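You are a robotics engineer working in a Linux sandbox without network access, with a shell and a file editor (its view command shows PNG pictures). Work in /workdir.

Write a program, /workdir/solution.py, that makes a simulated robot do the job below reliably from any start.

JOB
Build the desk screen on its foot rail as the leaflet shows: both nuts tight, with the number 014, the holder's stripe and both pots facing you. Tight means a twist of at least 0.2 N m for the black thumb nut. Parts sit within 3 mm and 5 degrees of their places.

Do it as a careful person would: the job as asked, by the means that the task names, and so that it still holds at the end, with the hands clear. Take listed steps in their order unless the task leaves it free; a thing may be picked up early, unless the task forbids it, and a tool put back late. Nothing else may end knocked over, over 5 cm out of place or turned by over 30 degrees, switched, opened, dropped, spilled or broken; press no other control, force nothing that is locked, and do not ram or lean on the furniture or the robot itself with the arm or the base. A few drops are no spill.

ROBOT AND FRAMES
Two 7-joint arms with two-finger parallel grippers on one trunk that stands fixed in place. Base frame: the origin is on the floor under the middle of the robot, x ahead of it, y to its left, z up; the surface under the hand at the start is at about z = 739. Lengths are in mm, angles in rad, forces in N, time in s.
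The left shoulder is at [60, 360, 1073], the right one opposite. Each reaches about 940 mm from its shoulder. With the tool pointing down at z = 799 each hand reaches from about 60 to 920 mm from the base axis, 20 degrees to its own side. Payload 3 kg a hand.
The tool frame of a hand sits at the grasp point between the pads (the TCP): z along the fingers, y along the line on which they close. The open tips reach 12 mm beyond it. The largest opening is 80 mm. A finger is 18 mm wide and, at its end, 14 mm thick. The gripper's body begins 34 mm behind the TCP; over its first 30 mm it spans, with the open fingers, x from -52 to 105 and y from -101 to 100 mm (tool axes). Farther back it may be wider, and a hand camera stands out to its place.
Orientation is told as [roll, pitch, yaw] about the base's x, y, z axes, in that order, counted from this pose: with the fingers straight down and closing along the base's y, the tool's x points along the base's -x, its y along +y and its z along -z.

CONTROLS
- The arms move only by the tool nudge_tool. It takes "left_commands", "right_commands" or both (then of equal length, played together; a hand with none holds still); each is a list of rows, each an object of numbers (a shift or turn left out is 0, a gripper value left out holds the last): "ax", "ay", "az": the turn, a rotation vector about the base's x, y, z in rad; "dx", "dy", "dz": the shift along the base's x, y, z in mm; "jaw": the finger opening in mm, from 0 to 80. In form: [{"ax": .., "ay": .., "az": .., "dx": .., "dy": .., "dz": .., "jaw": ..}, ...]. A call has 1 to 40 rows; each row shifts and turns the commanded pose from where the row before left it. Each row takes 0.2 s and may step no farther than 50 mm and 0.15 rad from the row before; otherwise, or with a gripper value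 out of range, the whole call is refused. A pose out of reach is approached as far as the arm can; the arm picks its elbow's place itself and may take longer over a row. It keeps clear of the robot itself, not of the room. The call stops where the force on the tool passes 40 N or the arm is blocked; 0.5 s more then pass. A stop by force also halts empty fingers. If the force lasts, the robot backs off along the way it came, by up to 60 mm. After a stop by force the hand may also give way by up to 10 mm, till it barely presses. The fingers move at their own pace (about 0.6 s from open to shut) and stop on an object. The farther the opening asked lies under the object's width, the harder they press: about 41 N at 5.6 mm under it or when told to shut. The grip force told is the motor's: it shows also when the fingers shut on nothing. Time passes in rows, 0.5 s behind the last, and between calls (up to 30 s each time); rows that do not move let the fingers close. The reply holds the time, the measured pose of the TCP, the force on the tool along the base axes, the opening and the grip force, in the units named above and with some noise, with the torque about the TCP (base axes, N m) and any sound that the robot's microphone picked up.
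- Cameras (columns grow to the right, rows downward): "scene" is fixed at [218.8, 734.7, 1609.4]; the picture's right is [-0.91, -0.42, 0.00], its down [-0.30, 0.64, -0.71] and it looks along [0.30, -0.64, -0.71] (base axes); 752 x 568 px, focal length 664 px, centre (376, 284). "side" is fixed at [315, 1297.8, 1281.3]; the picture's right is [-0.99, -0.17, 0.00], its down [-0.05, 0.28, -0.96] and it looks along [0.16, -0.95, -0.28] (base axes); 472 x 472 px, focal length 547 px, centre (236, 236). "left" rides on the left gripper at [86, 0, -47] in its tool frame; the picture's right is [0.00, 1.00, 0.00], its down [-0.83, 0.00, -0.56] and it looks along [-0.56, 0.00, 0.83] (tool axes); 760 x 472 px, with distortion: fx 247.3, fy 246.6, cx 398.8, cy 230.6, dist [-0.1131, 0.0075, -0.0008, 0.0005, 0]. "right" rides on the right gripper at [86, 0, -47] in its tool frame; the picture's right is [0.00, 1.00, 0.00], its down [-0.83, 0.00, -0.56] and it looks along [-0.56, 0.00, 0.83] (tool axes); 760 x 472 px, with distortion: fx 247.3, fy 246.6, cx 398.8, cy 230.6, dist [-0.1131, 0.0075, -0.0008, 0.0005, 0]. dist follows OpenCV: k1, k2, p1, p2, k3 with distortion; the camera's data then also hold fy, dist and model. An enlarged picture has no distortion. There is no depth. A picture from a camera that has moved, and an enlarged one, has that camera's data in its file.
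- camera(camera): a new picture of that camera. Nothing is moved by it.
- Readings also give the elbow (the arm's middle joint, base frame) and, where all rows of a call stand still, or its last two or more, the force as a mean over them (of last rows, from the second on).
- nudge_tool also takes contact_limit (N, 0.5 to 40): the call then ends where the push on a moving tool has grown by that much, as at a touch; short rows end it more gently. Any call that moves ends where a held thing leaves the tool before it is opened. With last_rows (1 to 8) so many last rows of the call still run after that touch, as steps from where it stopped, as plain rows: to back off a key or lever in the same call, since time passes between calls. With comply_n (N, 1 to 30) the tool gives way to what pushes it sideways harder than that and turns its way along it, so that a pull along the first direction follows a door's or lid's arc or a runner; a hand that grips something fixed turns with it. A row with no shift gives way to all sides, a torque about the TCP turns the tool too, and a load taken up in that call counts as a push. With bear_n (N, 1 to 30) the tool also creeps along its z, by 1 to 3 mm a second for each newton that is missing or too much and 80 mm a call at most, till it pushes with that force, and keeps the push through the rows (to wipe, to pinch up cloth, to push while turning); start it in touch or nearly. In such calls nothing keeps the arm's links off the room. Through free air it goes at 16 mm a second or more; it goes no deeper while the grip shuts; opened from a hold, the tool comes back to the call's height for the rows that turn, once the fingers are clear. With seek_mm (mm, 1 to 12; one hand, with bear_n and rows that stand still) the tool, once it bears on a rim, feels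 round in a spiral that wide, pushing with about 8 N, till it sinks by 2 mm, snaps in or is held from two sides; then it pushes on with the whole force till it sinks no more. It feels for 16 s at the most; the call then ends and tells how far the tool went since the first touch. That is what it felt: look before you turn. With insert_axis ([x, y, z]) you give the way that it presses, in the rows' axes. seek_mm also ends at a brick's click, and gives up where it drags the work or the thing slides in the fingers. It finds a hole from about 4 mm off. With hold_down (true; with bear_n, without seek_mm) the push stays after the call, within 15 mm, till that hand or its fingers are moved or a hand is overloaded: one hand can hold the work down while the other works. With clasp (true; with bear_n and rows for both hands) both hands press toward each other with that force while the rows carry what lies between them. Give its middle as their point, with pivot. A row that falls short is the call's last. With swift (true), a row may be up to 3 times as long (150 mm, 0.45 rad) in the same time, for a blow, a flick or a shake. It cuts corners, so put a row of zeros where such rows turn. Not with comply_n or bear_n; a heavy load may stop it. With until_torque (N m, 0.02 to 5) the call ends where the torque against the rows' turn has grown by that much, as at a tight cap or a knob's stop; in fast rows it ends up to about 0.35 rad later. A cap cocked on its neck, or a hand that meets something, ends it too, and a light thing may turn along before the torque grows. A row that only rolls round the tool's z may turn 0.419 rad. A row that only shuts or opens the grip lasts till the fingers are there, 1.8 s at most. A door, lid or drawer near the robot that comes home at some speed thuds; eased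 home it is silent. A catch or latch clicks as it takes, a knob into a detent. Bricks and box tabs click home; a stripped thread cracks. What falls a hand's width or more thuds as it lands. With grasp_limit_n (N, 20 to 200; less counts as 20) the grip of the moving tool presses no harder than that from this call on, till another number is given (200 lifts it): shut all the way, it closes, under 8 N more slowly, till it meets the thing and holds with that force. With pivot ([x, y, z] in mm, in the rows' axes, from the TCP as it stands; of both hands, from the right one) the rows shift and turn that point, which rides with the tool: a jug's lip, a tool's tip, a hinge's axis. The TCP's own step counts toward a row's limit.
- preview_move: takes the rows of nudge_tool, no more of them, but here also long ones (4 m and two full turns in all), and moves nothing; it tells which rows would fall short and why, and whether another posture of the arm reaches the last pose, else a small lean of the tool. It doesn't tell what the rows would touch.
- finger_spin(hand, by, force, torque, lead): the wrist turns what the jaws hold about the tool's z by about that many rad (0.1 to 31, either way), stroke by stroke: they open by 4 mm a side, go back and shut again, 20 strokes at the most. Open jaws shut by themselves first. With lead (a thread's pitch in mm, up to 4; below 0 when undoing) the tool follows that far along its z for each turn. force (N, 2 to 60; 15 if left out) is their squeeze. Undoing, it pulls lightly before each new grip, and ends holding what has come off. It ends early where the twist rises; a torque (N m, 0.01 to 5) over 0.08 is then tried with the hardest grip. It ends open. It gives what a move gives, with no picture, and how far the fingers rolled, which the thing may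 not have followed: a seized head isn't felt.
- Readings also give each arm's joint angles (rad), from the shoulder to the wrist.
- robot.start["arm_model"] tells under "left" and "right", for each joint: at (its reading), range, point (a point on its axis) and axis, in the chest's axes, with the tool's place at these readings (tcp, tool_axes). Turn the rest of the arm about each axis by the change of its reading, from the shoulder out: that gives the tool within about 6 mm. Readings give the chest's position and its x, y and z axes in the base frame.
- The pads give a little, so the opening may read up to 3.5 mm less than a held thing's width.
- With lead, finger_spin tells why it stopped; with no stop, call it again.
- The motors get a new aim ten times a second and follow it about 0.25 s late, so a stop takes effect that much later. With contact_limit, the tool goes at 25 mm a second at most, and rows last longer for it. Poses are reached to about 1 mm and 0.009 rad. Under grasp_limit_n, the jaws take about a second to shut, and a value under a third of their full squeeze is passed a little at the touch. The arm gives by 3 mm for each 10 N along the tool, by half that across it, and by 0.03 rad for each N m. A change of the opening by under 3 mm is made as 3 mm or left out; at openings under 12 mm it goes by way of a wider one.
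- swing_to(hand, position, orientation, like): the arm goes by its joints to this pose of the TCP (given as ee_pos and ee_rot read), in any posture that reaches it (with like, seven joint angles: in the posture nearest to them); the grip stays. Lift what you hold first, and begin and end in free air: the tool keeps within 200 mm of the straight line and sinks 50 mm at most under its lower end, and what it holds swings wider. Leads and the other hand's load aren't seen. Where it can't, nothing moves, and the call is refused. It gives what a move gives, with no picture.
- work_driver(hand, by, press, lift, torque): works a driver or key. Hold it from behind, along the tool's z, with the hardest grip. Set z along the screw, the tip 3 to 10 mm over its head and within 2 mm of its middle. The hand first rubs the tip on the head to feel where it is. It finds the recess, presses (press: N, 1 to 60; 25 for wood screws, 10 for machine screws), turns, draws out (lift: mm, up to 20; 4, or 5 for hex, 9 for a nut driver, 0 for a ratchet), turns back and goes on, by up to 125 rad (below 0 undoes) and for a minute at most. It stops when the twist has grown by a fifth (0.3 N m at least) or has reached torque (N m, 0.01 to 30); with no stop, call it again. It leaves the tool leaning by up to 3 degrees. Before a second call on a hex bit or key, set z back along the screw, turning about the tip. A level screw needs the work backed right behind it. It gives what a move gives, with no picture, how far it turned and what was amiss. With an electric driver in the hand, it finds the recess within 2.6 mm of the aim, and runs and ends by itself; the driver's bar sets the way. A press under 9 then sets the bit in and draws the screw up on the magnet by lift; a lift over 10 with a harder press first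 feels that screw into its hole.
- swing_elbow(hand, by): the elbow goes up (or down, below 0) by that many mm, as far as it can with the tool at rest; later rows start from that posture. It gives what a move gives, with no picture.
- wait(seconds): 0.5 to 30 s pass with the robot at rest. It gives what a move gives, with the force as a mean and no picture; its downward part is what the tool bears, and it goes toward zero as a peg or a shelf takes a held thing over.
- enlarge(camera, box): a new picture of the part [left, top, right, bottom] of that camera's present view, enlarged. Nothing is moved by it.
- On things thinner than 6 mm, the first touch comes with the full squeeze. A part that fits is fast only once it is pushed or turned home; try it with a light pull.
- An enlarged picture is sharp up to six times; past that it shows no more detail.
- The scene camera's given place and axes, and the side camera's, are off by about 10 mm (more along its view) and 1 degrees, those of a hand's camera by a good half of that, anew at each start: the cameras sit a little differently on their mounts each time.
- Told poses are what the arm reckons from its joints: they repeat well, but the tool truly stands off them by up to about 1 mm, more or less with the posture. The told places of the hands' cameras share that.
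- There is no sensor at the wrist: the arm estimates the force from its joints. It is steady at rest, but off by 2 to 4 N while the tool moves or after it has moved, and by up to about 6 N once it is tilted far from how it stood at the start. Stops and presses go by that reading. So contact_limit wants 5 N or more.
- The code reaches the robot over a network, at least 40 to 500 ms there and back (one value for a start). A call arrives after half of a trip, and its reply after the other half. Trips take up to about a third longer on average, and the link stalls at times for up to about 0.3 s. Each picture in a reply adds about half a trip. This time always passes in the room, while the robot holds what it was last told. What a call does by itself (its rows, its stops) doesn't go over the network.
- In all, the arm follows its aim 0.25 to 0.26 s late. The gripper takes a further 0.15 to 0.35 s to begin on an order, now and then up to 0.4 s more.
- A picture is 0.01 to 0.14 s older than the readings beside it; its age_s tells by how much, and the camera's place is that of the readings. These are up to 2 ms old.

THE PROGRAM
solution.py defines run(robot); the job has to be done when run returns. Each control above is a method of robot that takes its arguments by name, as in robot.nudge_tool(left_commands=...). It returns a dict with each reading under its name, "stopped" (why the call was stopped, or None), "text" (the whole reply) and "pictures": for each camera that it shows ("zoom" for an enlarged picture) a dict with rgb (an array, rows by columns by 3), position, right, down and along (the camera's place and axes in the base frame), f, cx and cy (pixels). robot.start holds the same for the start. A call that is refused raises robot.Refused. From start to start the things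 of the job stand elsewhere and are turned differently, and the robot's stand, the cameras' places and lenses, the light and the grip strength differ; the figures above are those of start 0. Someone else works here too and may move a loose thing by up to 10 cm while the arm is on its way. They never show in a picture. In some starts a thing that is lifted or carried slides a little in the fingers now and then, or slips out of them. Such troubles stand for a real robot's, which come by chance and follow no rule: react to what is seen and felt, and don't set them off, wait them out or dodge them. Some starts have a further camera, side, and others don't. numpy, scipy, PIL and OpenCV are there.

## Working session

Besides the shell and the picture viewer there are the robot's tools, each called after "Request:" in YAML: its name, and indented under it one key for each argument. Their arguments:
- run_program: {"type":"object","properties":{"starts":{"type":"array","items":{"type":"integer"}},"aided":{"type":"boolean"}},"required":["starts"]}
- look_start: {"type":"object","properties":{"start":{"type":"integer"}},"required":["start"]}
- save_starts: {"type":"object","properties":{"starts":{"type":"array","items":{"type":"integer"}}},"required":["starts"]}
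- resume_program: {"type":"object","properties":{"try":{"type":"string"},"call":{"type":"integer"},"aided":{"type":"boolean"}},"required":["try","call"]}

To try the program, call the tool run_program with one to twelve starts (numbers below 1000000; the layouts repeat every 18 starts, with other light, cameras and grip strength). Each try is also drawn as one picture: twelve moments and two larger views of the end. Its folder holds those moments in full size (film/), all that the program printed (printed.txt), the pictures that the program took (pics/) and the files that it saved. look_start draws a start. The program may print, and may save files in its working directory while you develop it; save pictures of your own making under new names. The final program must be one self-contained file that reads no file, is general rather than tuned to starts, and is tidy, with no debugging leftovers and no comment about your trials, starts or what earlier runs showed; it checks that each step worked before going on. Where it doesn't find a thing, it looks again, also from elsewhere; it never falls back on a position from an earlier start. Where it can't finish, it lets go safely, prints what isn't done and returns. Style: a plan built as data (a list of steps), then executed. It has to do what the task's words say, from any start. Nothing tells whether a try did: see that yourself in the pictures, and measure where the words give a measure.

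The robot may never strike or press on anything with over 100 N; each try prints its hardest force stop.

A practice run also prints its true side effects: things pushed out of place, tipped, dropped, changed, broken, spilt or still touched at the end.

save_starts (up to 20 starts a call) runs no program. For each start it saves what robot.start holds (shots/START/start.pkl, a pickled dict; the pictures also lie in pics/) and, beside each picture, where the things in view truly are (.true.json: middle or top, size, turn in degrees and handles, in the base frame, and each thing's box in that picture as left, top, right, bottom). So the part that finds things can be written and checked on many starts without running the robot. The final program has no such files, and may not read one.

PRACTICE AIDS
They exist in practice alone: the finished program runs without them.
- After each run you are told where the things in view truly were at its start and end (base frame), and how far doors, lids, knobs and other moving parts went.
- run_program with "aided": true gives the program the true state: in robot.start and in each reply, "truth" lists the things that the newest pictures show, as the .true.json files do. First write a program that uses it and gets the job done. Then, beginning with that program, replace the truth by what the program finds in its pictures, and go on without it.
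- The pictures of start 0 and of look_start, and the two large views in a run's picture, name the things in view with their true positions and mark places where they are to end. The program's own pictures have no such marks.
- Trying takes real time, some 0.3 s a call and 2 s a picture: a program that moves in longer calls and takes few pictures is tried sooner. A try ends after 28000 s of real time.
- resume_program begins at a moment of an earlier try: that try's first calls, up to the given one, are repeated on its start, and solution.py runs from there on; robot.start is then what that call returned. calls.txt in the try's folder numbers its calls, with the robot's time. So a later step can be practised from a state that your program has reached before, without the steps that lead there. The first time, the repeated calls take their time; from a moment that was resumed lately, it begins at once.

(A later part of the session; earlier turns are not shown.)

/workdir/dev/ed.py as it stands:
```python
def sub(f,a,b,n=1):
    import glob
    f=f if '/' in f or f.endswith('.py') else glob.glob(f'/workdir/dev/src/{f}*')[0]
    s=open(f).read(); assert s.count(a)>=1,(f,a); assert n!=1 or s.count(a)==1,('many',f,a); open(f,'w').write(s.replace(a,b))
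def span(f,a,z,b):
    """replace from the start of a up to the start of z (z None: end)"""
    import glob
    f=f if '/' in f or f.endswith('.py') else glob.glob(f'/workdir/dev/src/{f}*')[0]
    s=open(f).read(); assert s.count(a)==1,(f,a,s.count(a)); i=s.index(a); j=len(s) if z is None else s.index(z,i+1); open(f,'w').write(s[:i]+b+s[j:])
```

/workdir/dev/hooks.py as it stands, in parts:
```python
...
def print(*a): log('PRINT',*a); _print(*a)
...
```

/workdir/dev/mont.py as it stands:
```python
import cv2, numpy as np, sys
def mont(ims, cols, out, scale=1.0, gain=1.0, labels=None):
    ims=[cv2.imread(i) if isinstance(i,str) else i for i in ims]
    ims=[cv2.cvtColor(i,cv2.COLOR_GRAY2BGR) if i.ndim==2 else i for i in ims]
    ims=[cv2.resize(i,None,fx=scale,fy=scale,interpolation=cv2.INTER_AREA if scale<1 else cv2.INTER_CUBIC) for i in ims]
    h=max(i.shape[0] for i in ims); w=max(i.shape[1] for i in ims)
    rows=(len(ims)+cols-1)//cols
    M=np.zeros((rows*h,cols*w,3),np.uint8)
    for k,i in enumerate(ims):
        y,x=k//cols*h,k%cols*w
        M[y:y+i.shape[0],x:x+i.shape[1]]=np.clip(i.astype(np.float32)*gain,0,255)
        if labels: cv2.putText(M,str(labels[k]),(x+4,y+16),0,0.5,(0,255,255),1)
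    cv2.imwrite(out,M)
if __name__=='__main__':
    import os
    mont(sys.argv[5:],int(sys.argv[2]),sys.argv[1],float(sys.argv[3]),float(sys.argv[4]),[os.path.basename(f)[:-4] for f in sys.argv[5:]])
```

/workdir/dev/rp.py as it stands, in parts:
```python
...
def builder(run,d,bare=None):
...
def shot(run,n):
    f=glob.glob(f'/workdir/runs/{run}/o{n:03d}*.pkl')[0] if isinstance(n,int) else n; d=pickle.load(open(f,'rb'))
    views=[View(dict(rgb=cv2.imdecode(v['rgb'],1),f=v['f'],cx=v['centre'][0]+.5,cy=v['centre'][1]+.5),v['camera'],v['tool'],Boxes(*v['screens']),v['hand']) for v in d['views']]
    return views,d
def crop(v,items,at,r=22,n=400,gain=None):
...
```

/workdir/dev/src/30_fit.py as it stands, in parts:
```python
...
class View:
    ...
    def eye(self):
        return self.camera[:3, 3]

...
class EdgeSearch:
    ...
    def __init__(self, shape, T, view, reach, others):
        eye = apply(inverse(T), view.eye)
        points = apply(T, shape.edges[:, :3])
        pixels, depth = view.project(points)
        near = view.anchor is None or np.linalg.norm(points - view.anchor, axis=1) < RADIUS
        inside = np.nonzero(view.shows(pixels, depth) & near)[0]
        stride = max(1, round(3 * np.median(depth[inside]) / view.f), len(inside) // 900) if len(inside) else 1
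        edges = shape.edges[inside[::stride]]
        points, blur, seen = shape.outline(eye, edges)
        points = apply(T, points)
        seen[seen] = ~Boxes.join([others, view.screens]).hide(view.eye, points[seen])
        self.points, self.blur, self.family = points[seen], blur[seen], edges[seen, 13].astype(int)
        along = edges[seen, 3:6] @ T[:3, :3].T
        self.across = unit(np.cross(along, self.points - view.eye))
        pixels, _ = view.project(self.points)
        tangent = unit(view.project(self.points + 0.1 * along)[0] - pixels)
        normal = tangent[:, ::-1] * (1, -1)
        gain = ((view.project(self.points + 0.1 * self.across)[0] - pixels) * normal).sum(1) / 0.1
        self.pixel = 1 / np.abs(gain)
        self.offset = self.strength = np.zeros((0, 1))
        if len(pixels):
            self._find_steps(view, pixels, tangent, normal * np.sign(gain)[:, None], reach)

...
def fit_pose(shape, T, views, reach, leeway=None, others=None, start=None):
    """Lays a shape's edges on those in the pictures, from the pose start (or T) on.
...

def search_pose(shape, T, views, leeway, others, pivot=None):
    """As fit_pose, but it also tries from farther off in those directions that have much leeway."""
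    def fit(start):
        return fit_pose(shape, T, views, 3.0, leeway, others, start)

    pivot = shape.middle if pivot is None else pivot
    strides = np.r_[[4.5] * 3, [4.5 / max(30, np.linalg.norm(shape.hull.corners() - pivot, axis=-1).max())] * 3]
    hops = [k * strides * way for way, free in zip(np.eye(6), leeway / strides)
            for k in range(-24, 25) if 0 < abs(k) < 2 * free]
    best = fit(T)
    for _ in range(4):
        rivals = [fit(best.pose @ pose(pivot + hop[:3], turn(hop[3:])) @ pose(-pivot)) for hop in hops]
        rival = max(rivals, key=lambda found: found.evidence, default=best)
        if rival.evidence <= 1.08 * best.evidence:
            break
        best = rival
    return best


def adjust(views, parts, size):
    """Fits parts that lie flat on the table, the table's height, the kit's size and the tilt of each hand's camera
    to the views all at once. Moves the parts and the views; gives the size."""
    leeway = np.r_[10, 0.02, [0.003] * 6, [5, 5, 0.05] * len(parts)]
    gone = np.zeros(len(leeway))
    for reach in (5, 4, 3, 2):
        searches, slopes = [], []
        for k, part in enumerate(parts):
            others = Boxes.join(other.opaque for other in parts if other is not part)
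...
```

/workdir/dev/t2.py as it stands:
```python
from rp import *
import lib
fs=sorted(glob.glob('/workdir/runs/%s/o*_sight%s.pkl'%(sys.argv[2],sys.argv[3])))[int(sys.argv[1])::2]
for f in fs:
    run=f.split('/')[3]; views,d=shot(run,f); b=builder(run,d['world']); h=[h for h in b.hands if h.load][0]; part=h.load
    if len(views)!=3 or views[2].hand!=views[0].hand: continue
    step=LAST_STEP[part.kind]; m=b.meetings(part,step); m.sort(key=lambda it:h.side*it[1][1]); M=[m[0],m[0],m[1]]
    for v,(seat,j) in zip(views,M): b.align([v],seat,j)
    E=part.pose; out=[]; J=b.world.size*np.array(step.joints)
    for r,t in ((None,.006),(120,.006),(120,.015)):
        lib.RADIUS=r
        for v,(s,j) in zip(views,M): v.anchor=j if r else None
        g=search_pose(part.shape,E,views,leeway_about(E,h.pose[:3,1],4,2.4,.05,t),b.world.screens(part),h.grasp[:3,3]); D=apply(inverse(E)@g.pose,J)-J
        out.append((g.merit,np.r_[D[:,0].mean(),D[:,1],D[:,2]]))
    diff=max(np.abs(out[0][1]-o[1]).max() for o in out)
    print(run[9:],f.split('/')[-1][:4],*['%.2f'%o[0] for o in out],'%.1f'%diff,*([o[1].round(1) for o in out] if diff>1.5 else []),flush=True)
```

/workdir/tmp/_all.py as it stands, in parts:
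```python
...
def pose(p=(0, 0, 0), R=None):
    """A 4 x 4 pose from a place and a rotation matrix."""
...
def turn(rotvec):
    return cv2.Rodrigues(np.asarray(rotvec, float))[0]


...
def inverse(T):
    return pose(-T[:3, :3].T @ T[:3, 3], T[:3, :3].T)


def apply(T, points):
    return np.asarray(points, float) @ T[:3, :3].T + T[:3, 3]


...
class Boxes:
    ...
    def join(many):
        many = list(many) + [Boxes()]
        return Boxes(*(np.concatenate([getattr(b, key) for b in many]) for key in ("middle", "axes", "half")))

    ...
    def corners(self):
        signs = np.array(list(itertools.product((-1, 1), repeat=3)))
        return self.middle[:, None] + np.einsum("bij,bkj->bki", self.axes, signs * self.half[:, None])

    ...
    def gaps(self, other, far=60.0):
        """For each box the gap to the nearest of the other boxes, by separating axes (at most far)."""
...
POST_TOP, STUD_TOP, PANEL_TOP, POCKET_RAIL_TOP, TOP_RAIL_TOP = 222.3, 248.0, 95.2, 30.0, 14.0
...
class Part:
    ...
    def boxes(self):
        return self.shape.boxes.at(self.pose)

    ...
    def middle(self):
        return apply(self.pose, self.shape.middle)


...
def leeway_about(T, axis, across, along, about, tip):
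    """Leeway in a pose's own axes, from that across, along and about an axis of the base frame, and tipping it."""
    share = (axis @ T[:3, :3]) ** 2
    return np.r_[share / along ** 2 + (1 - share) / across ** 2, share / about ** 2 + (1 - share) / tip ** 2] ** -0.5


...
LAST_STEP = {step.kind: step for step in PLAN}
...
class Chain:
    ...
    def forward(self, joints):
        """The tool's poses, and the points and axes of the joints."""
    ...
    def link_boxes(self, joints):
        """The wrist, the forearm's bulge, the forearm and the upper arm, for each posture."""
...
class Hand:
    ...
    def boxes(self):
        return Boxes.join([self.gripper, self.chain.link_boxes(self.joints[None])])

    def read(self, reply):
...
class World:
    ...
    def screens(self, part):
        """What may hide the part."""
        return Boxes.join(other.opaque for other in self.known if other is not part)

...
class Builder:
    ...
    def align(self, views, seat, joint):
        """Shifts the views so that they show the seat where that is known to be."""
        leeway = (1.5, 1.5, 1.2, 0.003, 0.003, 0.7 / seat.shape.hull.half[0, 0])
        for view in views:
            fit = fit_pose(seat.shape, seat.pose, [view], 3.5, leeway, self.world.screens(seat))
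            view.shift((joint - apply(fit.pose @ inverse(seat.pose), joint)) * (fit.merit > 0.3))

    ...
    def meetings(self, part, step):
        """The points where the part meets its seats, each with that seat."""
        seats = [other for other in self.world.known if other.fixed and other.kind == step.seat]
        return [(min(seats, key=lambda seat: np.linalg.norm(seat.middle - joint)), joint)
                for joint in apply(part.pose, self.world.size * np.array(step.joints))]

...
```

```bash
cd /workdir/dev; sed -i 's/,(120,.015))/)/' t2.py; (python3 t2.py 0 '03[34]_*' '*rail' > ../tmp/a0.txt & python3 t2.py 1 '03[34]_*' '*rail' > ../tmp/a1.txt; wait); cat ../tmp/a[01].txt | sort | tr -s ' ' | paste - - ; cd ..; dev/lg 034_start81 "MOVE upper panel" 24 | cut -c1-260
```

```text
67 o018 0.68 0.68 0.1	67 o028 0.69 0.71 0.3
68 o017 0.68 0.69 0.4	68 o027 0.68 0.72 0.4
69 o019 0.66 0.64 0.1	69 o027 0.76 0.77 0.1
70 o021 0.67 0.75 0.4	70 o029 0.83 0.83 0.1
71 o019 0.75 0.75 0.1	71 o027 0.80 0.81 0.1
72 o021 0.65 0.65 0.1	72 o029 0.79 0.76 0.2
73 o017 0.62 0.66 0.4	73 o025 0.70 0.69 0.2
74 o019 0.69 0.69 0.9	74 o027 0.75 0.77 0.0
75 o020 0.70 0.69 0.1	75 o028 0.57 0.57 0.1
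75 o029 0.72 0.76 0.2	76 o021 0.74 0.72 0.1
76 o029 0.65 0.69 0.2	77 o022 0.49 0.52 0.1
77 o033 0.75 0.75 0.0	78 o019 0.69 0.70 0.2
78 o029 0.51 0.53 0.2	78 o030 0.52 0.62 3.8 [ 0.5 2.3 -0.1 -1.3 -0.2] [-3.4 0.7 -0.4 -0.5 -2.7]
79 o022 0.64 0.66 0.1	79 o024 0.66 0.66 0.1
79 o037 0.65 0.66 0.1	80 o020 0.71 0.71 0.0
80 o022 0.69 0.70 0.1	80 o024 0.67 0.67 0.1
80 o032 0.52 0.42 4.0 [-0.2 0.5 -0.8 -3.5 2.1] [-3.6 -0.4 0.2 0.4 -0.6]	81 o017 0.66 0.69 0.5
81 o034 0.69 0.70 0.1	82 o023 0.71 0.71 0.2
82 o031 0.71 0.77 0.1	83 o019 0.62 0.63 3.9 [-0.4 -1.5 0.4 0.3 0.4] [ 1.3 -1.4 -3.5 0.3 0.2]
83 o027 0.73 0.74 0.8	83 o029 0.71 0.71 0.2
83 o030 0.71 0.70 0.1	83 o032 0.71 0.69 0.4
83 o033 0.62 0.59 0.2	84 o017 0.76 0.75 0.0
84 o025 0.72 0.73 0.5	85 o018 0.69 0.69 0.2
85 o037 0.74 0.71 0.2	86 o017 0.56 0.64 0.3
86 o027 0.71 0.72 0.2	87 o027 0.63 0.63 0.1
88 o021 0.63 0.69 0.3	88 o029 0.69 0.71 0.3
89 o019 0.67 0.70 0.7	89 o027 0.66 0.72 0.2
90 o021 0.70 0.70 0.0	90 o029 0.63 0.63 0.1
[523 c288] study cup merit 0.63 [-0.1 -0.2 0.4 -2.5 0.1 1.3] low 1.0 o019
[523 c288] CARRY cup: cup from [725. 117. 784.] left w55.4 tilt 0>0 at [0. -0. 67.] cost 10.1 to [527. -195.] up [0. 0. 1.]
[544 c292] took w 79.7 F [-0.2 0.1 0. ] o020
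[544 c292] PRINT upper panel: the cup isn't under the hand
[586 c319] survey o021 size 0.989 table 745.9 [True, True] tol:50[482 166] nut:67[443 -81] nut:63[654 -269] cup:53[785 63] cay:55[863 -283] pal:71[538 495] hor:57[422 46]
[617 c327] study cup merit 0.59 [0. 0.5 1. -0.1 1.7 3.2] low 1.0 o022
[617 c327] CARRY cup: cup from [784. 63. 784.] left w55.4 tilt 0>0 at [0. -0. 67.] cost 9.8 to [535. -191.] up [0. 0. 1.]
[638 c332] left None F [-0.3 -0.5 0.8] M [80. -100. 60.] w 79.7 the left forearm leant on something, up to 33 N
[638 c332] took w 79.7 F [-0.3 -0.5 0.8] o023
[638 c332] PRINT upper panel: the left arm stopped: fell short
[639 c333] left None F [-0.9 -1.6 0.3] M [120. -180. 70.] w 79.7 the left forearm leant on something, up to 33 N
[639 c333] PRINT upper panel: the left arm stopped: fell short
[639 c333] REPLAN left [4. 8.2 -0.2 12.9 0.2 10.2 5.5] [4. 8.1 -0.2 12.8 0.2 10.3 5.5]
[674 c359] survey o024 size 0.989 table 745.9 [True, True] tol:50[482 166] nut:66[443 -82] nut:62[654 -269] cup:51[785 63] cay:57[863 -283] pal:70[538 495] hor:50[422 46]
[706 c368] study cup merit 0.70 [-0.4 0.2 0. 0. -0. 9.4] low 0.0 o025
[706 c368] CARRY cup: cup from [785. 63. 783.] left w55.4 tilt 0>0 at [0. -0. 67.] cost 10.2 to [505. -282.] up [0. 0. 1.]
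[722 c373] left None F [0.4 -0.5 0.9] M [50. -50. 110.] w 79.7 the left forearm leant on something, up to 28 N
[723 c374] left None F [-0.2 -0.6 1.1] M [130. -130. 80.] w 79.7 the left forearm leant on something, up to 38 N
[724 c375] left None F [-0.3 -0.6 1.1] M [130. -130. 80.] w 79.7 the left forearm leant on something, up to 39 N
[725 c376] left  1 (left hand): the arm was blocked (forearm on something outside); the comm F [-0.8 -0.8 0.3] M [200. -180. 120.] w 58.6 the left forearm leant on someth
[725 c376] took w 58.6 F [-0.8 -0.8 0.3] o026
[725 c376] PRINT upper panel: the fingers have missed the cup
[727 c377] left None F [-0.6 -0.5 0.4] M [180. -170. 130.] w 79.7 the left forearm leant on something, up to 5 N
[728 c378] left None F [-0.8 -1.2 -0.8] M [40. -260. 40.] w 79.7 the left forearm leant on something, up to 5 N
```

```bash
cd /workdir/dev; sed -n 1,100p src/40_arm*; grep -n "def _clearance" -B14 -A24 src/60_plan*; grep -l "leant" ../runs/0[23]*/log.txt; grep -h -o "the [a-z]* [a-z ]* leant on [a-z' ]*" ../runs/0[23]*/log.txt | sort | uniq -c
```

```text
# ---------------------------------------------------------------- the arms

def finger_lines(opening):
    """The edges of both fingers that the hand's camera sees."""
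    lines = np.array([((8.27, 8.2, 10.03), (8.17, 0, 9.98)), ((8.57, 9.3, 8.63), (8.67, 9.3, -5.62)),
                      ((8.92, 7.9, -5.97), (-8.68, 8.1, -5.73)), ((-8.68, 8.1, -5.73), (-8.78, 0, -5.43)),
                      ((-8.78, 0, -5.43), (-9.05, 0, 0.57)), ((8.77, 14.1, 8.78), (8.92, 14.15, -5.62)),
                      ((9.22, 15, -5.67), (9.57, 24.6, -20.72)), ((8.92, 7.9, -5.97), (9.58, 17.4, -21.72)),
                      ((9.18, 15.9, -22.42), (9.18, 12.5, -22.47)), ((10.38, 11.7, -22.51), (10.2, 11.35, -28.16)),
                      ((9.97, 25.25, -21.12), (10.01, 25.35, -30.22))]) + opening / 2 * Y
    return Wire(np.concatenate([lines, lines * (1, -1, 1)]))


class Chain:
    """An arm's kinematics, for many postures at once."""

    EASY = np.array([0, -0.1, 0, 2.0, 0, 1.2, -0.8])

    def __init__(self, model, chest, tool):
        self.rest, self.limits = np.array(model["at"]), np.array(model["range"])
        self.points, self.axes, self.tool = np.array(model["point"]) + chest, unit(model["axis"]), tool
        self.skew = np.cross(np.eye(3), self.axes[:, None])
        self.shoulder = self.points[0]

    def forward(self, joints):
        """The tool's poses, and the points and axes of the joints."""
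        count = len(joints)
        R, p = np.tile(np.eye(3), (count, 1, 1)), np.zeros((count, 3))
        change = (joints - self.rest)[..., None, None]
        turns = np.eye(3) + np.sin(change) * self.skew + (1 - np.cos(change)) * (self.skew @ self.skew)
        points, axes = np.zeros((2, count, 7, 3))
        for k in range(7):
            points[:, k], axes[:, k] = R @ self.points[k] + p, R @ self.axes[k]
            R = R @ turns[:, k]
            p = points[:, k] - R @ self.points[k]
        tools = np.tile(np.eye(4), (count, 1, 1))
        tools[:, :3, :3], tools[:, :3, 3] = R, p
        return tools @ self.tool, points, axes

    def solve(self, goals, joints, rounds, easy=None):
        """Postures for the goals, by least motion from the given ones or drawn toward the posture easy.

        Also tells how much room each has (rad) to the joints' limits and to a straight arm; below 0 it fails.
        """
        for remaining in range(rounds, -1, -1):
            tools, points, axes = self.forward(joints)
            error = np.c_[(goals[:, :3, 3] - tools[:, :3, 3]) / 300,
                          rotvec(goals[:, :3, :3] @ tools[:, :3, :3].transpose(0, 2, 1))]
            if remaining:
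                J = np.concatenate([np.cross(axes, tools[:, None, :3, 3] - points) / 300, axes], 2).transpose(0, 2, 1)
                pull = np.zeros_like(joints)
                if easy is not None and remaining > 4:
                    tight = joints - np.clip(joints, self.limits[:, 0] + 0.6, self.limits[:, 1] - 0.6)
                    pull = 0.25 * (easy - joints) * (1, 0.3, 1, 0, 0.5, 0, 0) - 0.8 * tight
                rest = error[..., None] - J @ pull[..., None]
                Jt = J.transpose(0, 2, 1)
                step = pull + (Jt @ np.linalg.solve(J @ Jt + 2e-3 * np.eye(6), rest))[..., 0]
                step /= np.maximum(1, np.abs(step).max(1, keepdims=True) / 0.5)
                joints = np.clip(joints + step, *self.limits.T)
        room = np.minimum(joints - self.limits[:, 0], self.limits[:, 1] - joints).min(1)
        room = np.minimum(room, joints[:, 3] - 0.55)
        return joints, np.where(np.linalg.norm(error, axis=1) < 0.012, room, -1.0)

    def reach(self, goals):
        """Easy postures for the goals, and the room in each."""
        wrists = goals[:, :3, 3] - 207 * goals[:, :3, 2] - self.shoulder
        joints, room = np.tile(self.EASY, (len(goals), 1)), np.full(len(goals), -1.0)
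        joints[:, 0] = self.axes[0, 2] * np.arctan2(wrists[:, 1], wrists[:, 0])
        near = np.linalg.norm(wrists, axis=1) < 815
        if near.any():
            joints[near], room[near] = self.solve(goals[near], joints[near], 20, joints[near])
        return joints, room

    def link_boxes(self, joints):
        """The wrist, the forearm's bulge, the forearm and the upper arm, for each posture."""
        tools, points, axes = self.forward(joints)
        flange, wrist, elbow = tools[:, :3, 3] - 207 * tools[:, :3, 2], points[:, 5], points[:, 3]
        inward = axes[:, 4] * np.sign((axes[:, 4] * (elbow - wrist)).sum(1, keepdims=True))
        bulge = wrist + 38 * axes[:, 5]
        first = np.stack([flange, bulge, wrist, elbow], 1)
        last = np.stack([wrist, bulge + 150 * inward, elbow, points[:, 1]], 1)
        along = unit(last - first)
        side = unit(np.cross(along, np.stack([tools[:, :3, 2], axes[:, 5], axes[:, 3], axes[:, 3]], 1)))
        half = np.zeros(along.shape) + [(50, 65, 70), (55, 48, 95), (55, 75, 75), (65, 75, 75)]
        half[..., 0] += np.linalg.norm(last - first, axis=-1) / 2
        return Boxes((first + last) / 2, np.stack([along, side, np.cross(along, side)], -1), half)


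def steps_along(start, path, stride, swing):
    """Poses from start through the path's corners, at most stride (mm) and swing (rad) apart."""
    poses = []
    for a, b in zip([start, *path], path):
        distance, angle = apart(a, b)
        count = max(1, int(np.ceil(max(distance / stride, angle / swing))))
        poses += [between(a, b, (k + 1) / count) for k in range(count)]
    return poses


class Hand:
    """One arm with its gripper and its camera."""
279-        return None, None, None
280-
281-    def shut_in(self, part, step):
282-        """Whether the step will make the part so hard to take that it is better put elsewhere first."""
283-        bare = self.world.obstacles(self.world.loose)
284-        now, then = (self.rate(part, part.pose, Boxes.join([bare, self.built(steps).grown(2)]))
285-                     for steps in ([], [step]))
286-        if not np.isfinite(now.min()):
287-            return step.kind == "panel" and apply(inverse(self.world.foot.pose), part.middle)[1] > 0
288-        if then.min() < now.min() + 1:
289-            return False
290-        ends = self.rate_seat(part, LAST_STEP[part.kind], self.world.loose)
291-        return (then + ends).min() > now.min() + ends.min() + 3
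292-
293:    def _clearance(self, hand, tools, joints, obstacles, opening=None):
294-        boxes = [hands_at(tools, opening or hand.width)]
295-        if hand.load:
296-            boxes.append(hand.load.shape.boxes.at(tools @ inverse(hand.grasp)))
297-        gaps = [some.gaps(Boxes.join([obstacles, TRUNK]), 32.0) for some in boxes]
298-        gaps.append(hand.chain.link_boxes(joints).gaps(Boxes.join([obstacles, CHEST.grown(-30)]), 32.0))
299-        return np.min([gap.reshape(len(tools), -1).min(1) for gap in gaps], axis=0)
300-
301-    def _around(self, hand):
302-        """What a hand has to keep clear of on its way."""
303-        world = self.world.obstacles([hand.load])
304-        arms = [other.boxes.grown(25) for other in self.hands if other is not hand]
305-        return Boxes.join([world, world[0].grown(28), *arms])
306-
307-    def _exits(self, hand, T, joints, obstacles, margin, opening=None):
308-        """Places in free air that the tool reaches from T in a straight line: (effort, pose, posture)."""
309-        inward, exits = unit((hand.chain.shoulder - T[:3, 3]) * (1, 1, 0)), []
310-        lengths = np.arange(0, 421, 20)
311-        for way in np.unique(unit([Z, 2 * Z + inward, -T[:3, 2], Z + 2 * inward]).round(1), axis=0):
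312-            tools = np.array([shifted(T, length * way) for length in lengths])
313-            postures, room = hand.chain.solve(tools, np.tile(joints, (len(tools), 1)), 10)
314-            gaps = self._clearance(hand, tools, postures, obstacles, opening)
315-            free = np.logical_and.accumulate((lengths == 0) | (room >= 0.02) & (gaps > min(gaps[0] - 1, 6)))
316-            efforts = lengths * (1.5 - way[2] / 2) + 4 * bool(hand.load) * overhang(tools)
317-            exits += [(efforts[k], tools[k], postures[k]) for k in np.nonzero(free & (gaps > margin))[0][::3]]
../runs/024_start0/log.txt
../runs/024_start4/log.txt
../runs/028_start24/log.txt
../runs/034_start81/log.txt
     11 the left forearm leant on something
     17 the right forearm leant on something
```

```bash
cd /workdir/dev; for p in "033_start78 o030" "034_start80 o032" "034_start83 o019"; do set -- $p; grep -A12 "sight.*$2" ../runs/$1/log.txt | grep "sight\|slide_in\|hangs" | cut -c1-120; done; cat > t1.py <<'E'
from rp import *
import lib
rows=[]
for run,n in (('033_start78',30),('034_start80',32),('034_start83',19)):
    views,d=shot(run,n); b=builder(run,d['world']); h=[h for h in b.hands if h.load][0]; part=h.load
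    step=LAST_STEP[part.kind]; m=b.meetings(part,step); m.sort(key=lambda it:h.side*it[1][1]); M=[m[0],m[0],m[1]]
    for v,(seat,j) in zip(views,M): b.align([v],seat,j)
    E=part.pose; G=[]
    for r in (None,120):
        lib.RADIUS=r
        for v,(s,j) in zip(views,M): v.anchor=j if r else None
        G.append(search_pose(part.shape,E,views,leeway_about(E,h.pose[:3,1],4,2.4,.05,.006),b.world.screens(part),h.grasp[:3,3]))
    rows.append(np.hstack([crop(v,[(part.shape,g.pose) for g in G],j+5*Z,r=40,n=440) for v,(s,j) in zip(views,M)]))
cv2.imwrite('../tmp/a.jpg',np.vstack(rows))
E
python3 t1.py
```

```text
[ 769 c441]   sight off 4.4  shifts [-0.8  1.5  1.1] [-2.   0.2  0.4] [ 0.3 -0.9  3.6] o030
[ 784 c451]   hangs_back 0.3 o031
[ 787 c453]   slide_in True [ 0.2 -0.3 -0.3 -1.7  0.3  3.5]
[ 736 c452]   sight off 4.0  shifts [-0.9 -1.6  0.7] [-0.2 -0.7  0.2] [0. 0. 1.] o032
[ 765 c461]   hangs_back 0.1 o033
[ 769 c463]   slide_in True [-0.2 -0.4 -0.4  2.5 -2.2 -5. ]
[ 554 c291]   sight off 1.8  shifts [-2.1 -0.5  0.4] [-0.1 -1.2  1. ] [ 0.5 -0.2  1.5] o019
[ 567 c300]   hangs_back 0.2 o020
[ 576 c302]   slide_in True [-0.1  0.2  0.9 12.2  2.6 -3.8]
```

View /workdir/tmp/a.jpg

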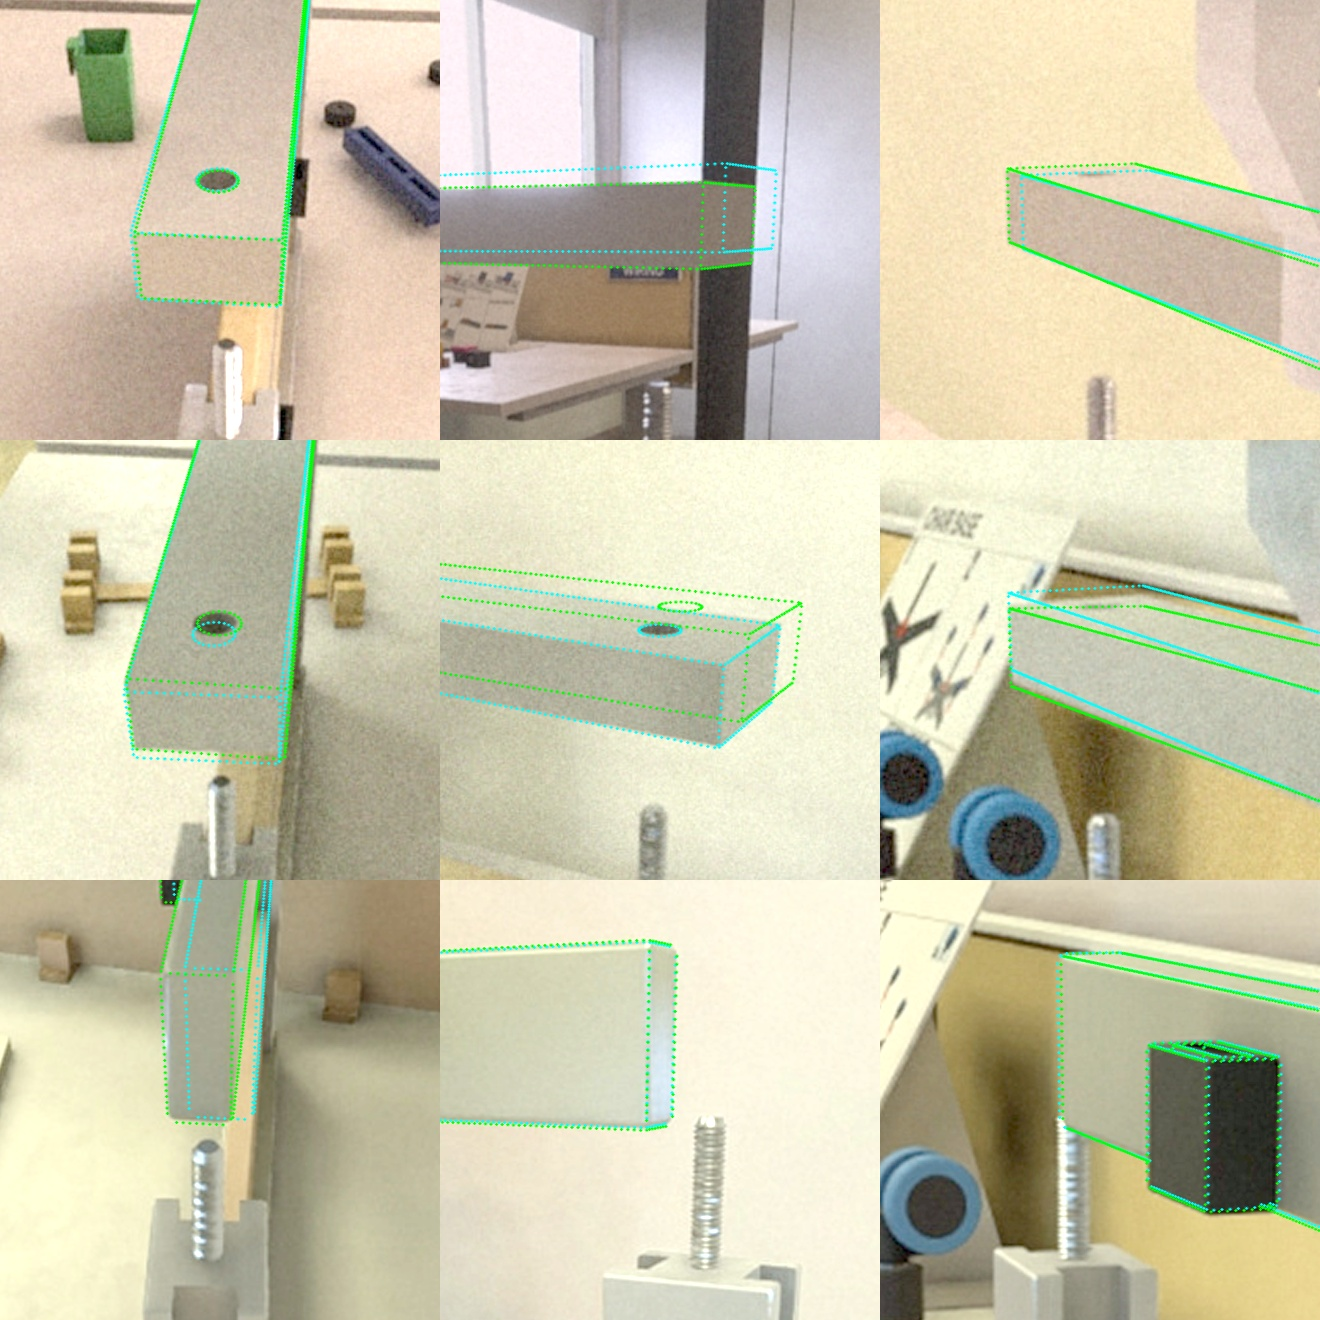

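```bash
cd /workdir/dev; cat > e1.py <<'E'
from ed import *
sub('30','< RADIUS','< 120')
span('30','def search_pose(','def adjust(','''def search_pose(shape, T, views, leeway, others, pivot=None, possible=lambda T: True):
    """As fit_pose, but it also tries from farther off in those directions that have much leeway."""
    def fit(start, reach=3.0):
        return fit_pose(shape, T, views, reach, leeway, others, start)

    pivot = shape.middle if pivot is None else pivot
    strides = np.r_[[4.5] * 3, [4.5 / max(30, np.linalg.norm(shape.hull.corners() - pivot, axis=-1).max())] * 3]
    hops = [k * strides * way for way, free in zip(np.eye(6), leeway / strides)
            for k in range(-24, 25) if 0 < abs(k) < 2 * free]
    best = fit(T)
    for _ in range(4):
        starts = [best.pose @ pose(pivot + hop[:3], turn(hop[3:])) @ pose(-pivot) for hop in hops]
        rivals = [fit(start) for start in starts + [fit(start, 8).pose for start in (T, best.pose)] if possible(start)]
        rival = max([best] + [found for found in rivals if possible(found.pose)], key=lambda found: found.evidence)
        if rival.evidence <= 1.08 * best.evidence:
            break
        best = rival
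    return best


''')
E
cat ed.py; python3 e1.py; grep -n "def adjust" -B6 src/30*; cat > t2.py <<'E'
from rp import *
import lib
old={}; exec(''.join(open(f).read()+'\n\n' for f in sorted(glob.glob('/workdir/tmp/src_ctx10/*.py'))),old)
fs=sorted(f for k in ('panel','*rail') for f in glob.glob('/workdir/runs/%s/o*_sight%s.pkl'%(sys.argv[2],k)))[int(sys.argv[1])::2]
for f in fs:
    run=f.split('/')[3]; views,d=shot(run,f); b=builder(run,d['world']); h=[h for h in b.hands if h.load][0]; part=h.load
    if len(views)!=3 or views[2].hand!=views[0].hand: continue
    step=LAST_STEP[part.kind]; m=b.meetings(part,step); m.sort(key=lambda it:h.side*it[1][1]); M=[m[0],m[0],m[1]]
    for v,(seat,j) in zip(views,M): b.align([v],seat,j); v.anchor=j
    E=part.pose; out=[]; J=b.world.size*np.array(step.joints)
    for sp in (old['search_pose'],search_pose):
        g=sp(part.shape,E,views,leeway_about(E,h.pose[:3,1],4,2.4,.05,.006),b.world.screens(part),h.grasp[:3,3]); D=apply(inverse(E)@g.pose,J)-J
        per=[fit_pose(part.shape,g.pose,[v],1,np.ones(6)*1e-4,b.world.screens(part)).support for v in views]
        out.append((g.merit,np.r_[D[:,0].mean(),D[:,1],D[:,2]],min(per)))
    diff=max(np.abs(out[0][1]-o[1]).max() for o in out)
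    if diff>1.5 or out[1][2]<.4: print(run[9:],f.split('/')[-1][:4],*['%.2f/%.2f'%(o[0],o[2]) for o in out],'%.1f'%diff,*([o[1].round(1) for o in out] if diff>1.5 else []),flush=True)
E
(python3 t2.py 0 '03[34]_*' > ../tmp/a0.txt & python3 t2.py 1 '03[34]_*' > ../tmp/a1.txt; wait); cat ../tmp/a[01].txt | sort | tr -s ' '
```

```text
def sub(f,a,b,n=1):
    import glob
    f=f if '/' in f or f.endswith('.py') else glob.glob(f'/workdir/dev/src/{f}*')[0]
    s=open(f).read(); assert s.count(a)>=1,(f,a); assert n!=1 or s.count(a)==1,('many',f,a); open(f,'w').write(s.replace(a,b))
def span(f,a,z,b):
    """replace from the start of a up to the start of z (z None: end)"""
    import glob
    f=f if '/' in f or f.endswith('.py') else glob.glob(f'/workdir/dev/src/{f}*')[0]
    s=open(f).read(); assert s.count(a)==1,(f,a,s.count(a)); i=s.index(a); j=len(s) if z is None else s.index(z,i+1); open(f,'w').write(s[:i]+b+s[j:])
157-        if rival.evidence <= 1.08 * best.evidence:
158-            break
159-        best = rival
160-    return best
161-
162-
163:def adjust(views, parts, size):
69 o015 0.62/0.20 0.63/0.55 3.4 [ 0.8 -1. 1.6 0.8 1.1] [-0.9 -0.3 -1.8 0.8 0.7]
71 o023 0.57/0.53 0.68/0.60 1.6 [ 0.9 -1.4 -0.3 -0.2 -1. ] [ 1.2 -1.3 -0.3 -1.8 -0.7]
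78 o030 0.52/0.12 0.62/0.50 3.8 [ 0.5 2.3 -0.1 -1.3 -0.2] [-3.4 0.7 -0.4 -0.5 -2.7]
80 o016 0.59/0.37 0.54/0.38 0.2
80 o032 0.52/0.31 0.54/0.38 1.7 [-0.2 0.5 -0.8 -3.5 2.1] [-0.3 0.4 -0.6 -3.4 0.4]
83 o019 0.62/0.37 0.63/0.62 3.9 [-0.4 -1.5 0.4 0.3 0.4] [ 1.3 -1.4 -3.5 0.3 0.3]
83 o032 0.71/0.38 0.69/0.39 0.4
87 o015 0.51/0.24 0.54/0.54 5.7 [ 3.2 -0. -2.1 0.6 3.7] [-2.6 2.6 -1.7 3. 0.1]
87 o016 0.47/0.29 0.54/0.49 4.2 [-0.8 0.7 -1.9 -0.3 -0.5] [ 3.5 -1.5 -2.3 -0.8 -0.8]
87 o018 0.15/0.09 0.26/0.07 4.4 [ 3.1 -0.3 -3.1 2.4 -2.8] [ 1.6 -1.2 -7.4 3.3 -3.4]
87 o019 0.33/0.30 0.37/0.33 5.9 [ 1.2 -0.3 -6.9 -2.7 -2.9] [ 2.9 5.5 -2.4 1.5 -2.4]
87 o020 0.49/0.24 0.50/0.52 6.0 [ 0.6 3.9 5.4 -0.4 5.1] [-5.4 6.7 6.3 2. 0.4]
87 o023 0.48/0.24 0.48/0.49 2.9 [-0.7 0.2 -1.6 -0.4 1.1] [-1.1 0.4 -1.6 0.1 -1.7]
87 o031 0.54/0.33 0.53/0.53 5.2 [ 4.2 1. -0.7 0.6 3.5] [-1. 3.2 -0.3 1.3 -0.3]
87 o032 0.29/0.21 0.30/0.20 8.5 [ 3.9 3.7 -1.4 -2.7 -1.2] [ 3.7 1.9 -1.3 5.8 6. ]
87 o033 0.49/0.28 0.39/0.36 14.5 [-5.1 -0.7 -0.4 -5.2 19.5] [-5.9 -0.9 -0.6 -3.2 4.9]
```

```bash
cd /workdir/dev; ls ../runs/034_start81/state*; grep -h "leant" ../runs/028_start24/log.txt ../runs/024_start[04]/log.txt | cut -c1-30,100-220 | head -8; grep -n "def obstacles" -A22 src/50*; grep -n "^TRUNK\|^CHEST" -A2 src/*; grep -n "def rate(" -A42 src/60*
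```

```text
../runs/034_start81/state1021.pkl
../runs/034_start81/state1072.pkl
../runs/034_start81/state1123.pkl
../runs/034_start81/state1159.pkl
../runs/034_start81/state134.pkl
../runs/034_start81/state164.pkl
../runs/034_start81/state221.pkl
../runs/034_start81/state27.pkl
../runs/034_start81/state279.pkl
../runs/034_start81/state319.pkl
../runs/034_start81/state359.pkl
../runs/034_start81/state406.pkl
../runs/034_start81/state459.pkl
../runs/034_start81/state509.pkl
../runs/034_start81/state573.pkl
../runs/034_start81/state631.pkl
../runs/034_start81/state693.pkl
../runs/034_start81/state747.pkl
../runs/034_start81/state822.pkl
../runs/034_start81/state83.pkl
../runs/034_start81/state877.pkl
../runs/034_start81/state907.pkl
../runs/034_start81/state970.pkl
[ 390 c223]    stop nudge_toolorearm leant on something, up to 17 N
[ 392 c224]    stop nudge_toolorearm leant on something, up to 19 N
[ 394 c225]    stop nudge_toolorearm leant on something, up to 13 N
[2019 c989]    stop swing_to routside); the commanded po F [ 1.5 -1.5  0.3] M [130. 110. -10.] w 80.2 the right forearm leant on something, up to 36 N
[2021 c990]    stop swing_to r leant on something, up to 10 N
[2060 c1014]    stop swing_to  outside); the commanded po F [ 2.1 -1.3 -0.4] M [100. 120.  10.] w 80.2 the right forearm leant on something, up to 185 
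[2102 c1039]    stop swing_to  outside); the commanded po F [ 2.   0.3 -0.7] M [-80.  70.   0.] w 80.2 the right forearm leant on something, up to 53 N
[1569 c692]    stop swing_to routside); the commanded po F [ 1.1  0.  -1.1] M [ 20. 130.  50.] w 80.0 the right forearm leant on something, up to 59 N
23:    def obstacles(self, without=()):
24-        top = Boxes.spanning([(*AREA[0] - (0, 300), self.table - 80), (*AREA[1] + 300, self.table)])
25-        return Boxes.join([top, self.leaflets.grown((25, 3, 15))] + [p.boxes for p in self.known if p not in without])
26-
27-    def screens(self, part):
28-        """What may hide the part."""
29-        return Boxes.join(other.opaque for other in self.known if other is not part)
30-
31-    def take_stock(self, views):
32-        """Searches a survey's views for all that isn't built in yet."""
33-        survey = Survey(views, self.table)
34-        finder, first = Finder(survey), self.foot is None
35-        if first and not self._find_foot_rail(finder):
36-            return
37-        survey.cover(self.leaflets)
38-        earlier = [(part.kind, part.pose) for part in self.known if not part.fixed]
39-        for part in self.known:
40-            if part.fixed:
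41-                survey.cover(part.boxes, part.shape.faces[:, 6])
42-            else:
43-                part.pose = None
44-        for part in self.parts:
45-            if part.pose is None:
src/60_plan.py:7:TRUNK = Boxes.spanning([(-150, -250, 0), (140, 250, 1700)])  # what the grippers and their loads keep out of
src/60_plan.py:8:CHEST = Boxes.spanning([(-150, -130, 0), (100, 130, 1100)])  # what the arms' links keep out of
src/60_plan.py-9-INLAND = np.array([(400, -560), (900, 560)])  # the corners of the area that is well inside the table's edges
src/60_plan.py-10-
66:    def rate(self, part, poses, obstacles, rise=BACK, care=1.0):
67-        """The cost of taking or leaving the part at each pose with each hand and grip; endless if impossible."""
68-        grips, poses = self.grips(part), np.reshape(poses, (-1, 4, 4))
69-        tools = poses[:, None] @ grips.tools
70-        result = np.full((len(poses), len(self.hands), len(grips.tools)), np.inf)
71-        p, g = np.nonzero((tools[..., 2, 2] < -0.3) & (np.abs(tools[..., 2, 1]) < 0.75))
72-        tools, solid = tools[p, g], Boxes.join([obstacles, TRUNK])
73-        gaps = np.minimum(hands_at(tools, grips.widths[g] + 8, BACK).gaps(solid, 25.0),
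74-                          hands_at(shifted(tools, rise * Z), grips.widths[g]).gaps(solid, 25.0))
75-        gaps = gaps.reshape(-1, FINGERS + 4)
76-        fingers, body = gaps[:, :FINGERS].min(1) - 0.7, gaps[:, FINGERS:].min(1)
77-        lever = np.linalg.norm((tools[:, :3, 3] - transformed(poses[p], part.shape.middle[None])[:, 0])[:, :2], axis=1)
78-        sag = lever / 120 + (lever / BALANCE.get(part.kind, np.inf)) ** 2
79-        cost = grips.costs[g] + care * (2 * np.arccos(np.minimum(-tools[:, 2, 2], 1)) ** 2 + sag)
80-        cost += np.exp(-np.abs(fingers) / 2) + 8 * np.exp(-np.abs(body) / 3.5)
81-        p, g, tools, cost = (item[(fingers > 0) & (body > 0)] for item in (p, g, tools, cost))
82-        for k, hand in enumerate(self.hands):
83-            joints, room = hand.chain.reach(tools)
84-            able = room > 0.05
85-            if able.any():
86-                ends = np.concatenate([tools[able], tools[able] @ pose(-BACK * Z), shifted(tools[able], rise * Z)])
87-                postures, room = hand.chain.solve(ends, np.tile(joints[able], (3, 1)), 8)
88-                solid = Boxes.join([obstacles, CHEST, self.hands[1 - k].parked.grown(45)])
89-                links = hand.chain.link_boxes(postures).gaps(solid, 25.0).reshape(3, able.sum(), -1).min((0, 2))
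90-                room = room.reshape(3, -1).min(0)
91-                strain = 12 * np.maximum(0.4 - room, 0) ** 2 + 2 * np.exp(-np.abs(links) / 8)
92-                strain += 0.04 * (joints[able, 6] - Chain.EASY[6]) ** 2 + 0.3 * joints[able, 0] ** 2
93-                strain += 2 * self._failures(hand, tools[able], 15)
94-                result[p[able], k, g[able]] = np.where((room > 0.05) & (links > 0), cost[able] + strain, np.inf)
95-        return result.reshape(len(poses), len(self.hands) * len(grips.tools))
96-
97-    def rate_pick(self, part, without=()):
98-        """The costs of taking the part from where it is; endless if another loose part lies on it."""
99-        others = Boxes.join(other.boxes for other in self.world.loose if other not in (part, *without))
100-        lifted = part.shape.boxes.at([shifted(part.pose, rise * Z) for rise in (0, 10, 25, BACK)])
101-        gaps = lifted.gaps(others).reshape(4, -1).min(1)
102-        covered = gaps.min() < min(gaps[0], 0) - 4
103-        return self.rate(part, part.pose, self.world.obstacles((part, *without))) + (np.inf if covered else 0)
104-
105-    def rate_seat(self, part, step, without=()):
106-        """The costs of seating the part when the step's turn has come; endless if a loose part is in its way."""
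107-        place, rise = self.place_of(step), step.depth * self.world.size + HOVER
108-        others = Boxes.join(other.boxes for other in self.world.loose if other not in (part, *without))
```

View /workdir/runs/034_start81/film.png

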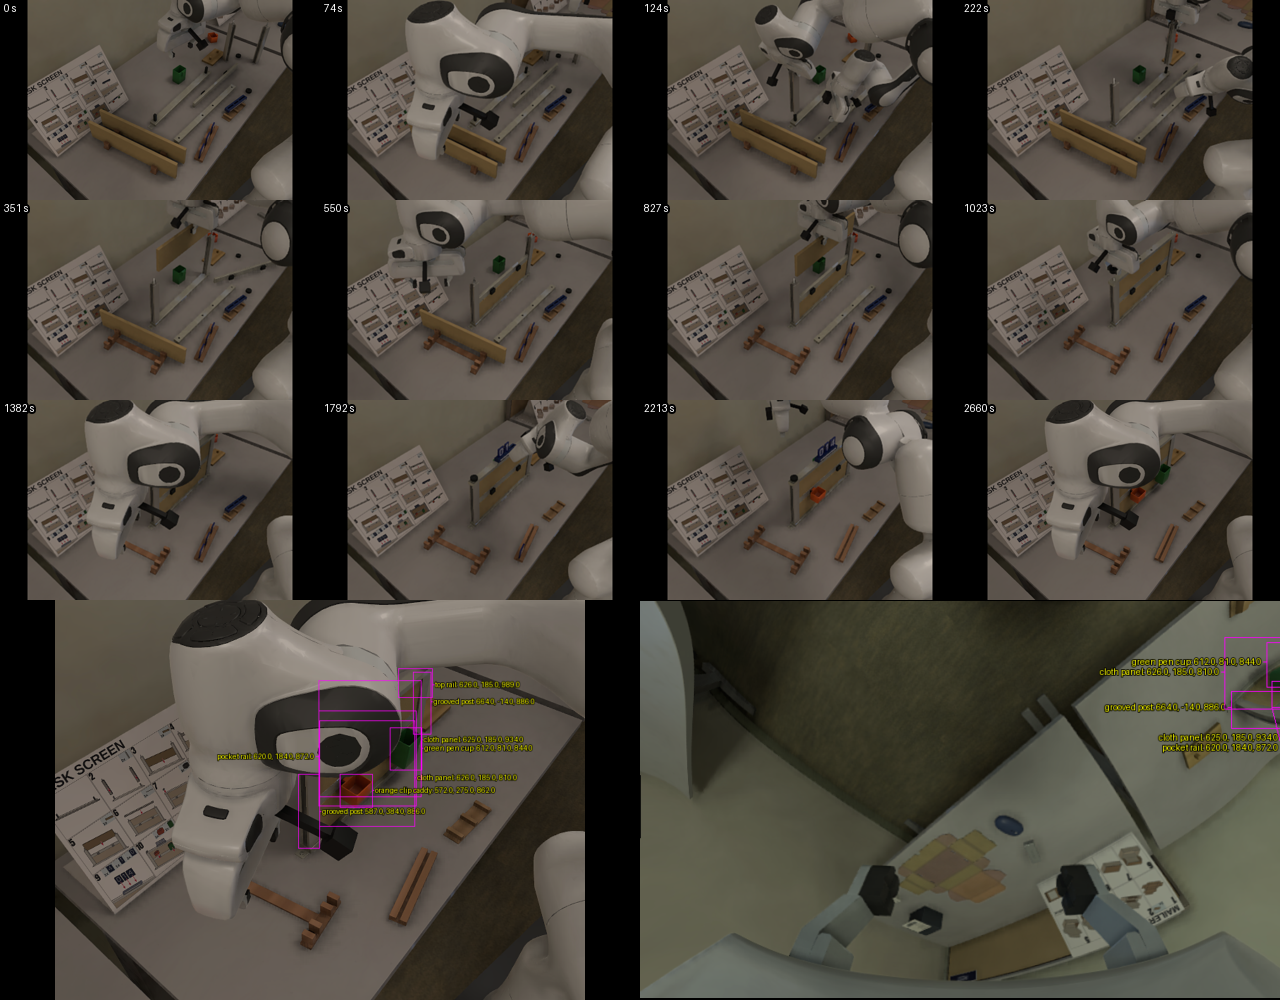

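```bash
cd /workdir/dev; cat > t1.py <<'E'
from rp import *
run='034_start81'
views,d=shot(run,26); b=builder(run,d['after']); h=b.hands[0]
print(h.joints,h.pose[:3,3])
T,P,A=h.chain.forward(h.joints[None]); print(P[0].round(),A[0].round(2)[3:6])
L=h.chain.link_boxes(h.joints[None])
for p in b.world.known:
    g=L.gaps(p.boxes,100)
    if g.min()<60: print(p.kind,p.pose[:3,3].round(),p.boxes.corners()[...,2].max().round(),g.round())
print(L.middle.round(),L.half.round())
post=min([p for p in b.world.known if p.kind=='post'],key=lambda p:L.gaps(p.boxes,200).min()); tip=apply(post.pose,STUD_TOP*b.world.size*Z)
print('tip',tip,[((tip-L.middle[k])@L.axes[k]).round() for k in range(4)])
print(b.world.leaflets.middle,b.world.leaflets.half)
E
python3 t1.py; sed -n '/c378/,/c459/p' ../runs/034_start81/log.txt | cut -c1-150 | grep -v search | head -12; ls ../runs/034_start81/pics | sed -n '60,100p' | tr '\n' ' '
```

```text
[ 0.36  1.1   0.04  0.96 -0.04  1.06 -2.55] [790.9  63.  829.7]
[[  60.  360. 1073.]
 [  60.  360. 1073.]
 [ 324.  260. 1216.]
 [ 357.  244. 1142.]
 [ 706.   99. 1035.]
 [ 706.   99. 1035.]
 [ 789.   64.  930.]] [[ 0.37  0.93 -0.04]
 [-0.81  0.35  0.47]
 [ 0.39  0.92 -0.  ]]
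post [664. -15. 761.] 1006.0 [ 36  44  23 100]
[[ 747.   82. 1036.]
 [ 660.  160. 1070.]
 [ 532.  172. 1089.]
 [ 209.  302. 1108.]] [[ 94.  65.  70.]
 [130.  48.  95.]
 [251.  75.  75.]
 [228.  75.  75.]]
tip [ 663.88  -14.55 1006.5 ] [array([ 39., 121., -29.]), array([-93.,  23., 159.]), array([-208.,   31.,  120.]), array([-505.,  219.,  120.])]
[[817.28 631.84 884.37]] [[235.   16.  167.5]]
[ 728 c378]    stop nudge_tool left None F [-0.8 -1.2 -0.8] M [  40. -260.   40.] w 79.7 the left forearm leant on something, up to 5 N
[ 767 c406] survey o027 size 0.989 table 745.9 [True, True] tol:48[482 166] nut:65[443 -81] nut:62[ 654 -269] cup:51[785  62] cay:56[ 862 -283] pal:69
[ 767 c406] MOVE upper panel real 879 cpu 149
[ 797 c415]   study panel merit 0.75 [ 0.4 -1.   1.3 -2.7  2.2  0.7] low 8.8  o028
[ 797 c415] CARRY upper panel: panel from [539. 495. 802.] left w12.0 tilt 0>0 at [-44.   0.  79.] cost 5.6 SEAT
[ 816 c424]   took w 11.8 F [-1.2  0.4  0.7] o029
[ 825 c428]    swing left dt 1.8 err 0.14
[ 854 c445]   sight off 1.0  shifts [-0.9 -0.  -0.9] [-0.3 -0.  -0.4] [-0.8 -0.1  0.4] o030
[ 856 c446]    bring True [ 0.1  0.4 -0.3  2.2 -4.4  0.6] F [ 0.5 -0.7 -0.6] M [190.  30. 140.]
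[ 866 c452]    bring True [-0.2 -0.3  0.4 -2.8  4.6  0.6] F [ 0.1 -1.  -0.6] M [130. -70.  90.]
[ 868 c453]    bring True [-0.   0.5  0.5  4.2 -0.4  0.6] F [-0.6 -0.7 -0.2] M [ 100. -100.  140.]
[ 870 c454]    bring True [-0.3  0.3 -0.5  2.2 -0.4  0.6] F [-0.4 -0.3 -1.2] M [ 70. -70. 110.]
098_zoom.png 1002_zoom.json 1002_zoom.png 1009_zoom.json 1009_zoom.png 1010_zoom.json 1010_zoom.png 1017_zoom.json 1017_zoom.png 1021_zoom.json 1021_zoom.png 1029_zoom.json 1029_zoom.png 1034_zoom.json 1034_zoom.png 1038_zoom.json 1038_zoom.png 1042_zoom.json 1042_zoom.png 1066_zoom.json 1066_zoom.png 1067_zoom.json 1067_zoom.png 1069_zoom.json 1069_zoom.png 1070_zoom.json 1070_zoom.png 1072_zoom.json 1072_zoom.png 1073_zoom.json 1073_zoom.png 1075_zoom.json 1075_zoom.png 1076_zoom.json 1076_zoom.png 1078_zoom.json 1078_zoom.png 1079_zoom.json 1079_zoom.png 1081_zoom.json 1081_zoom.png 
```

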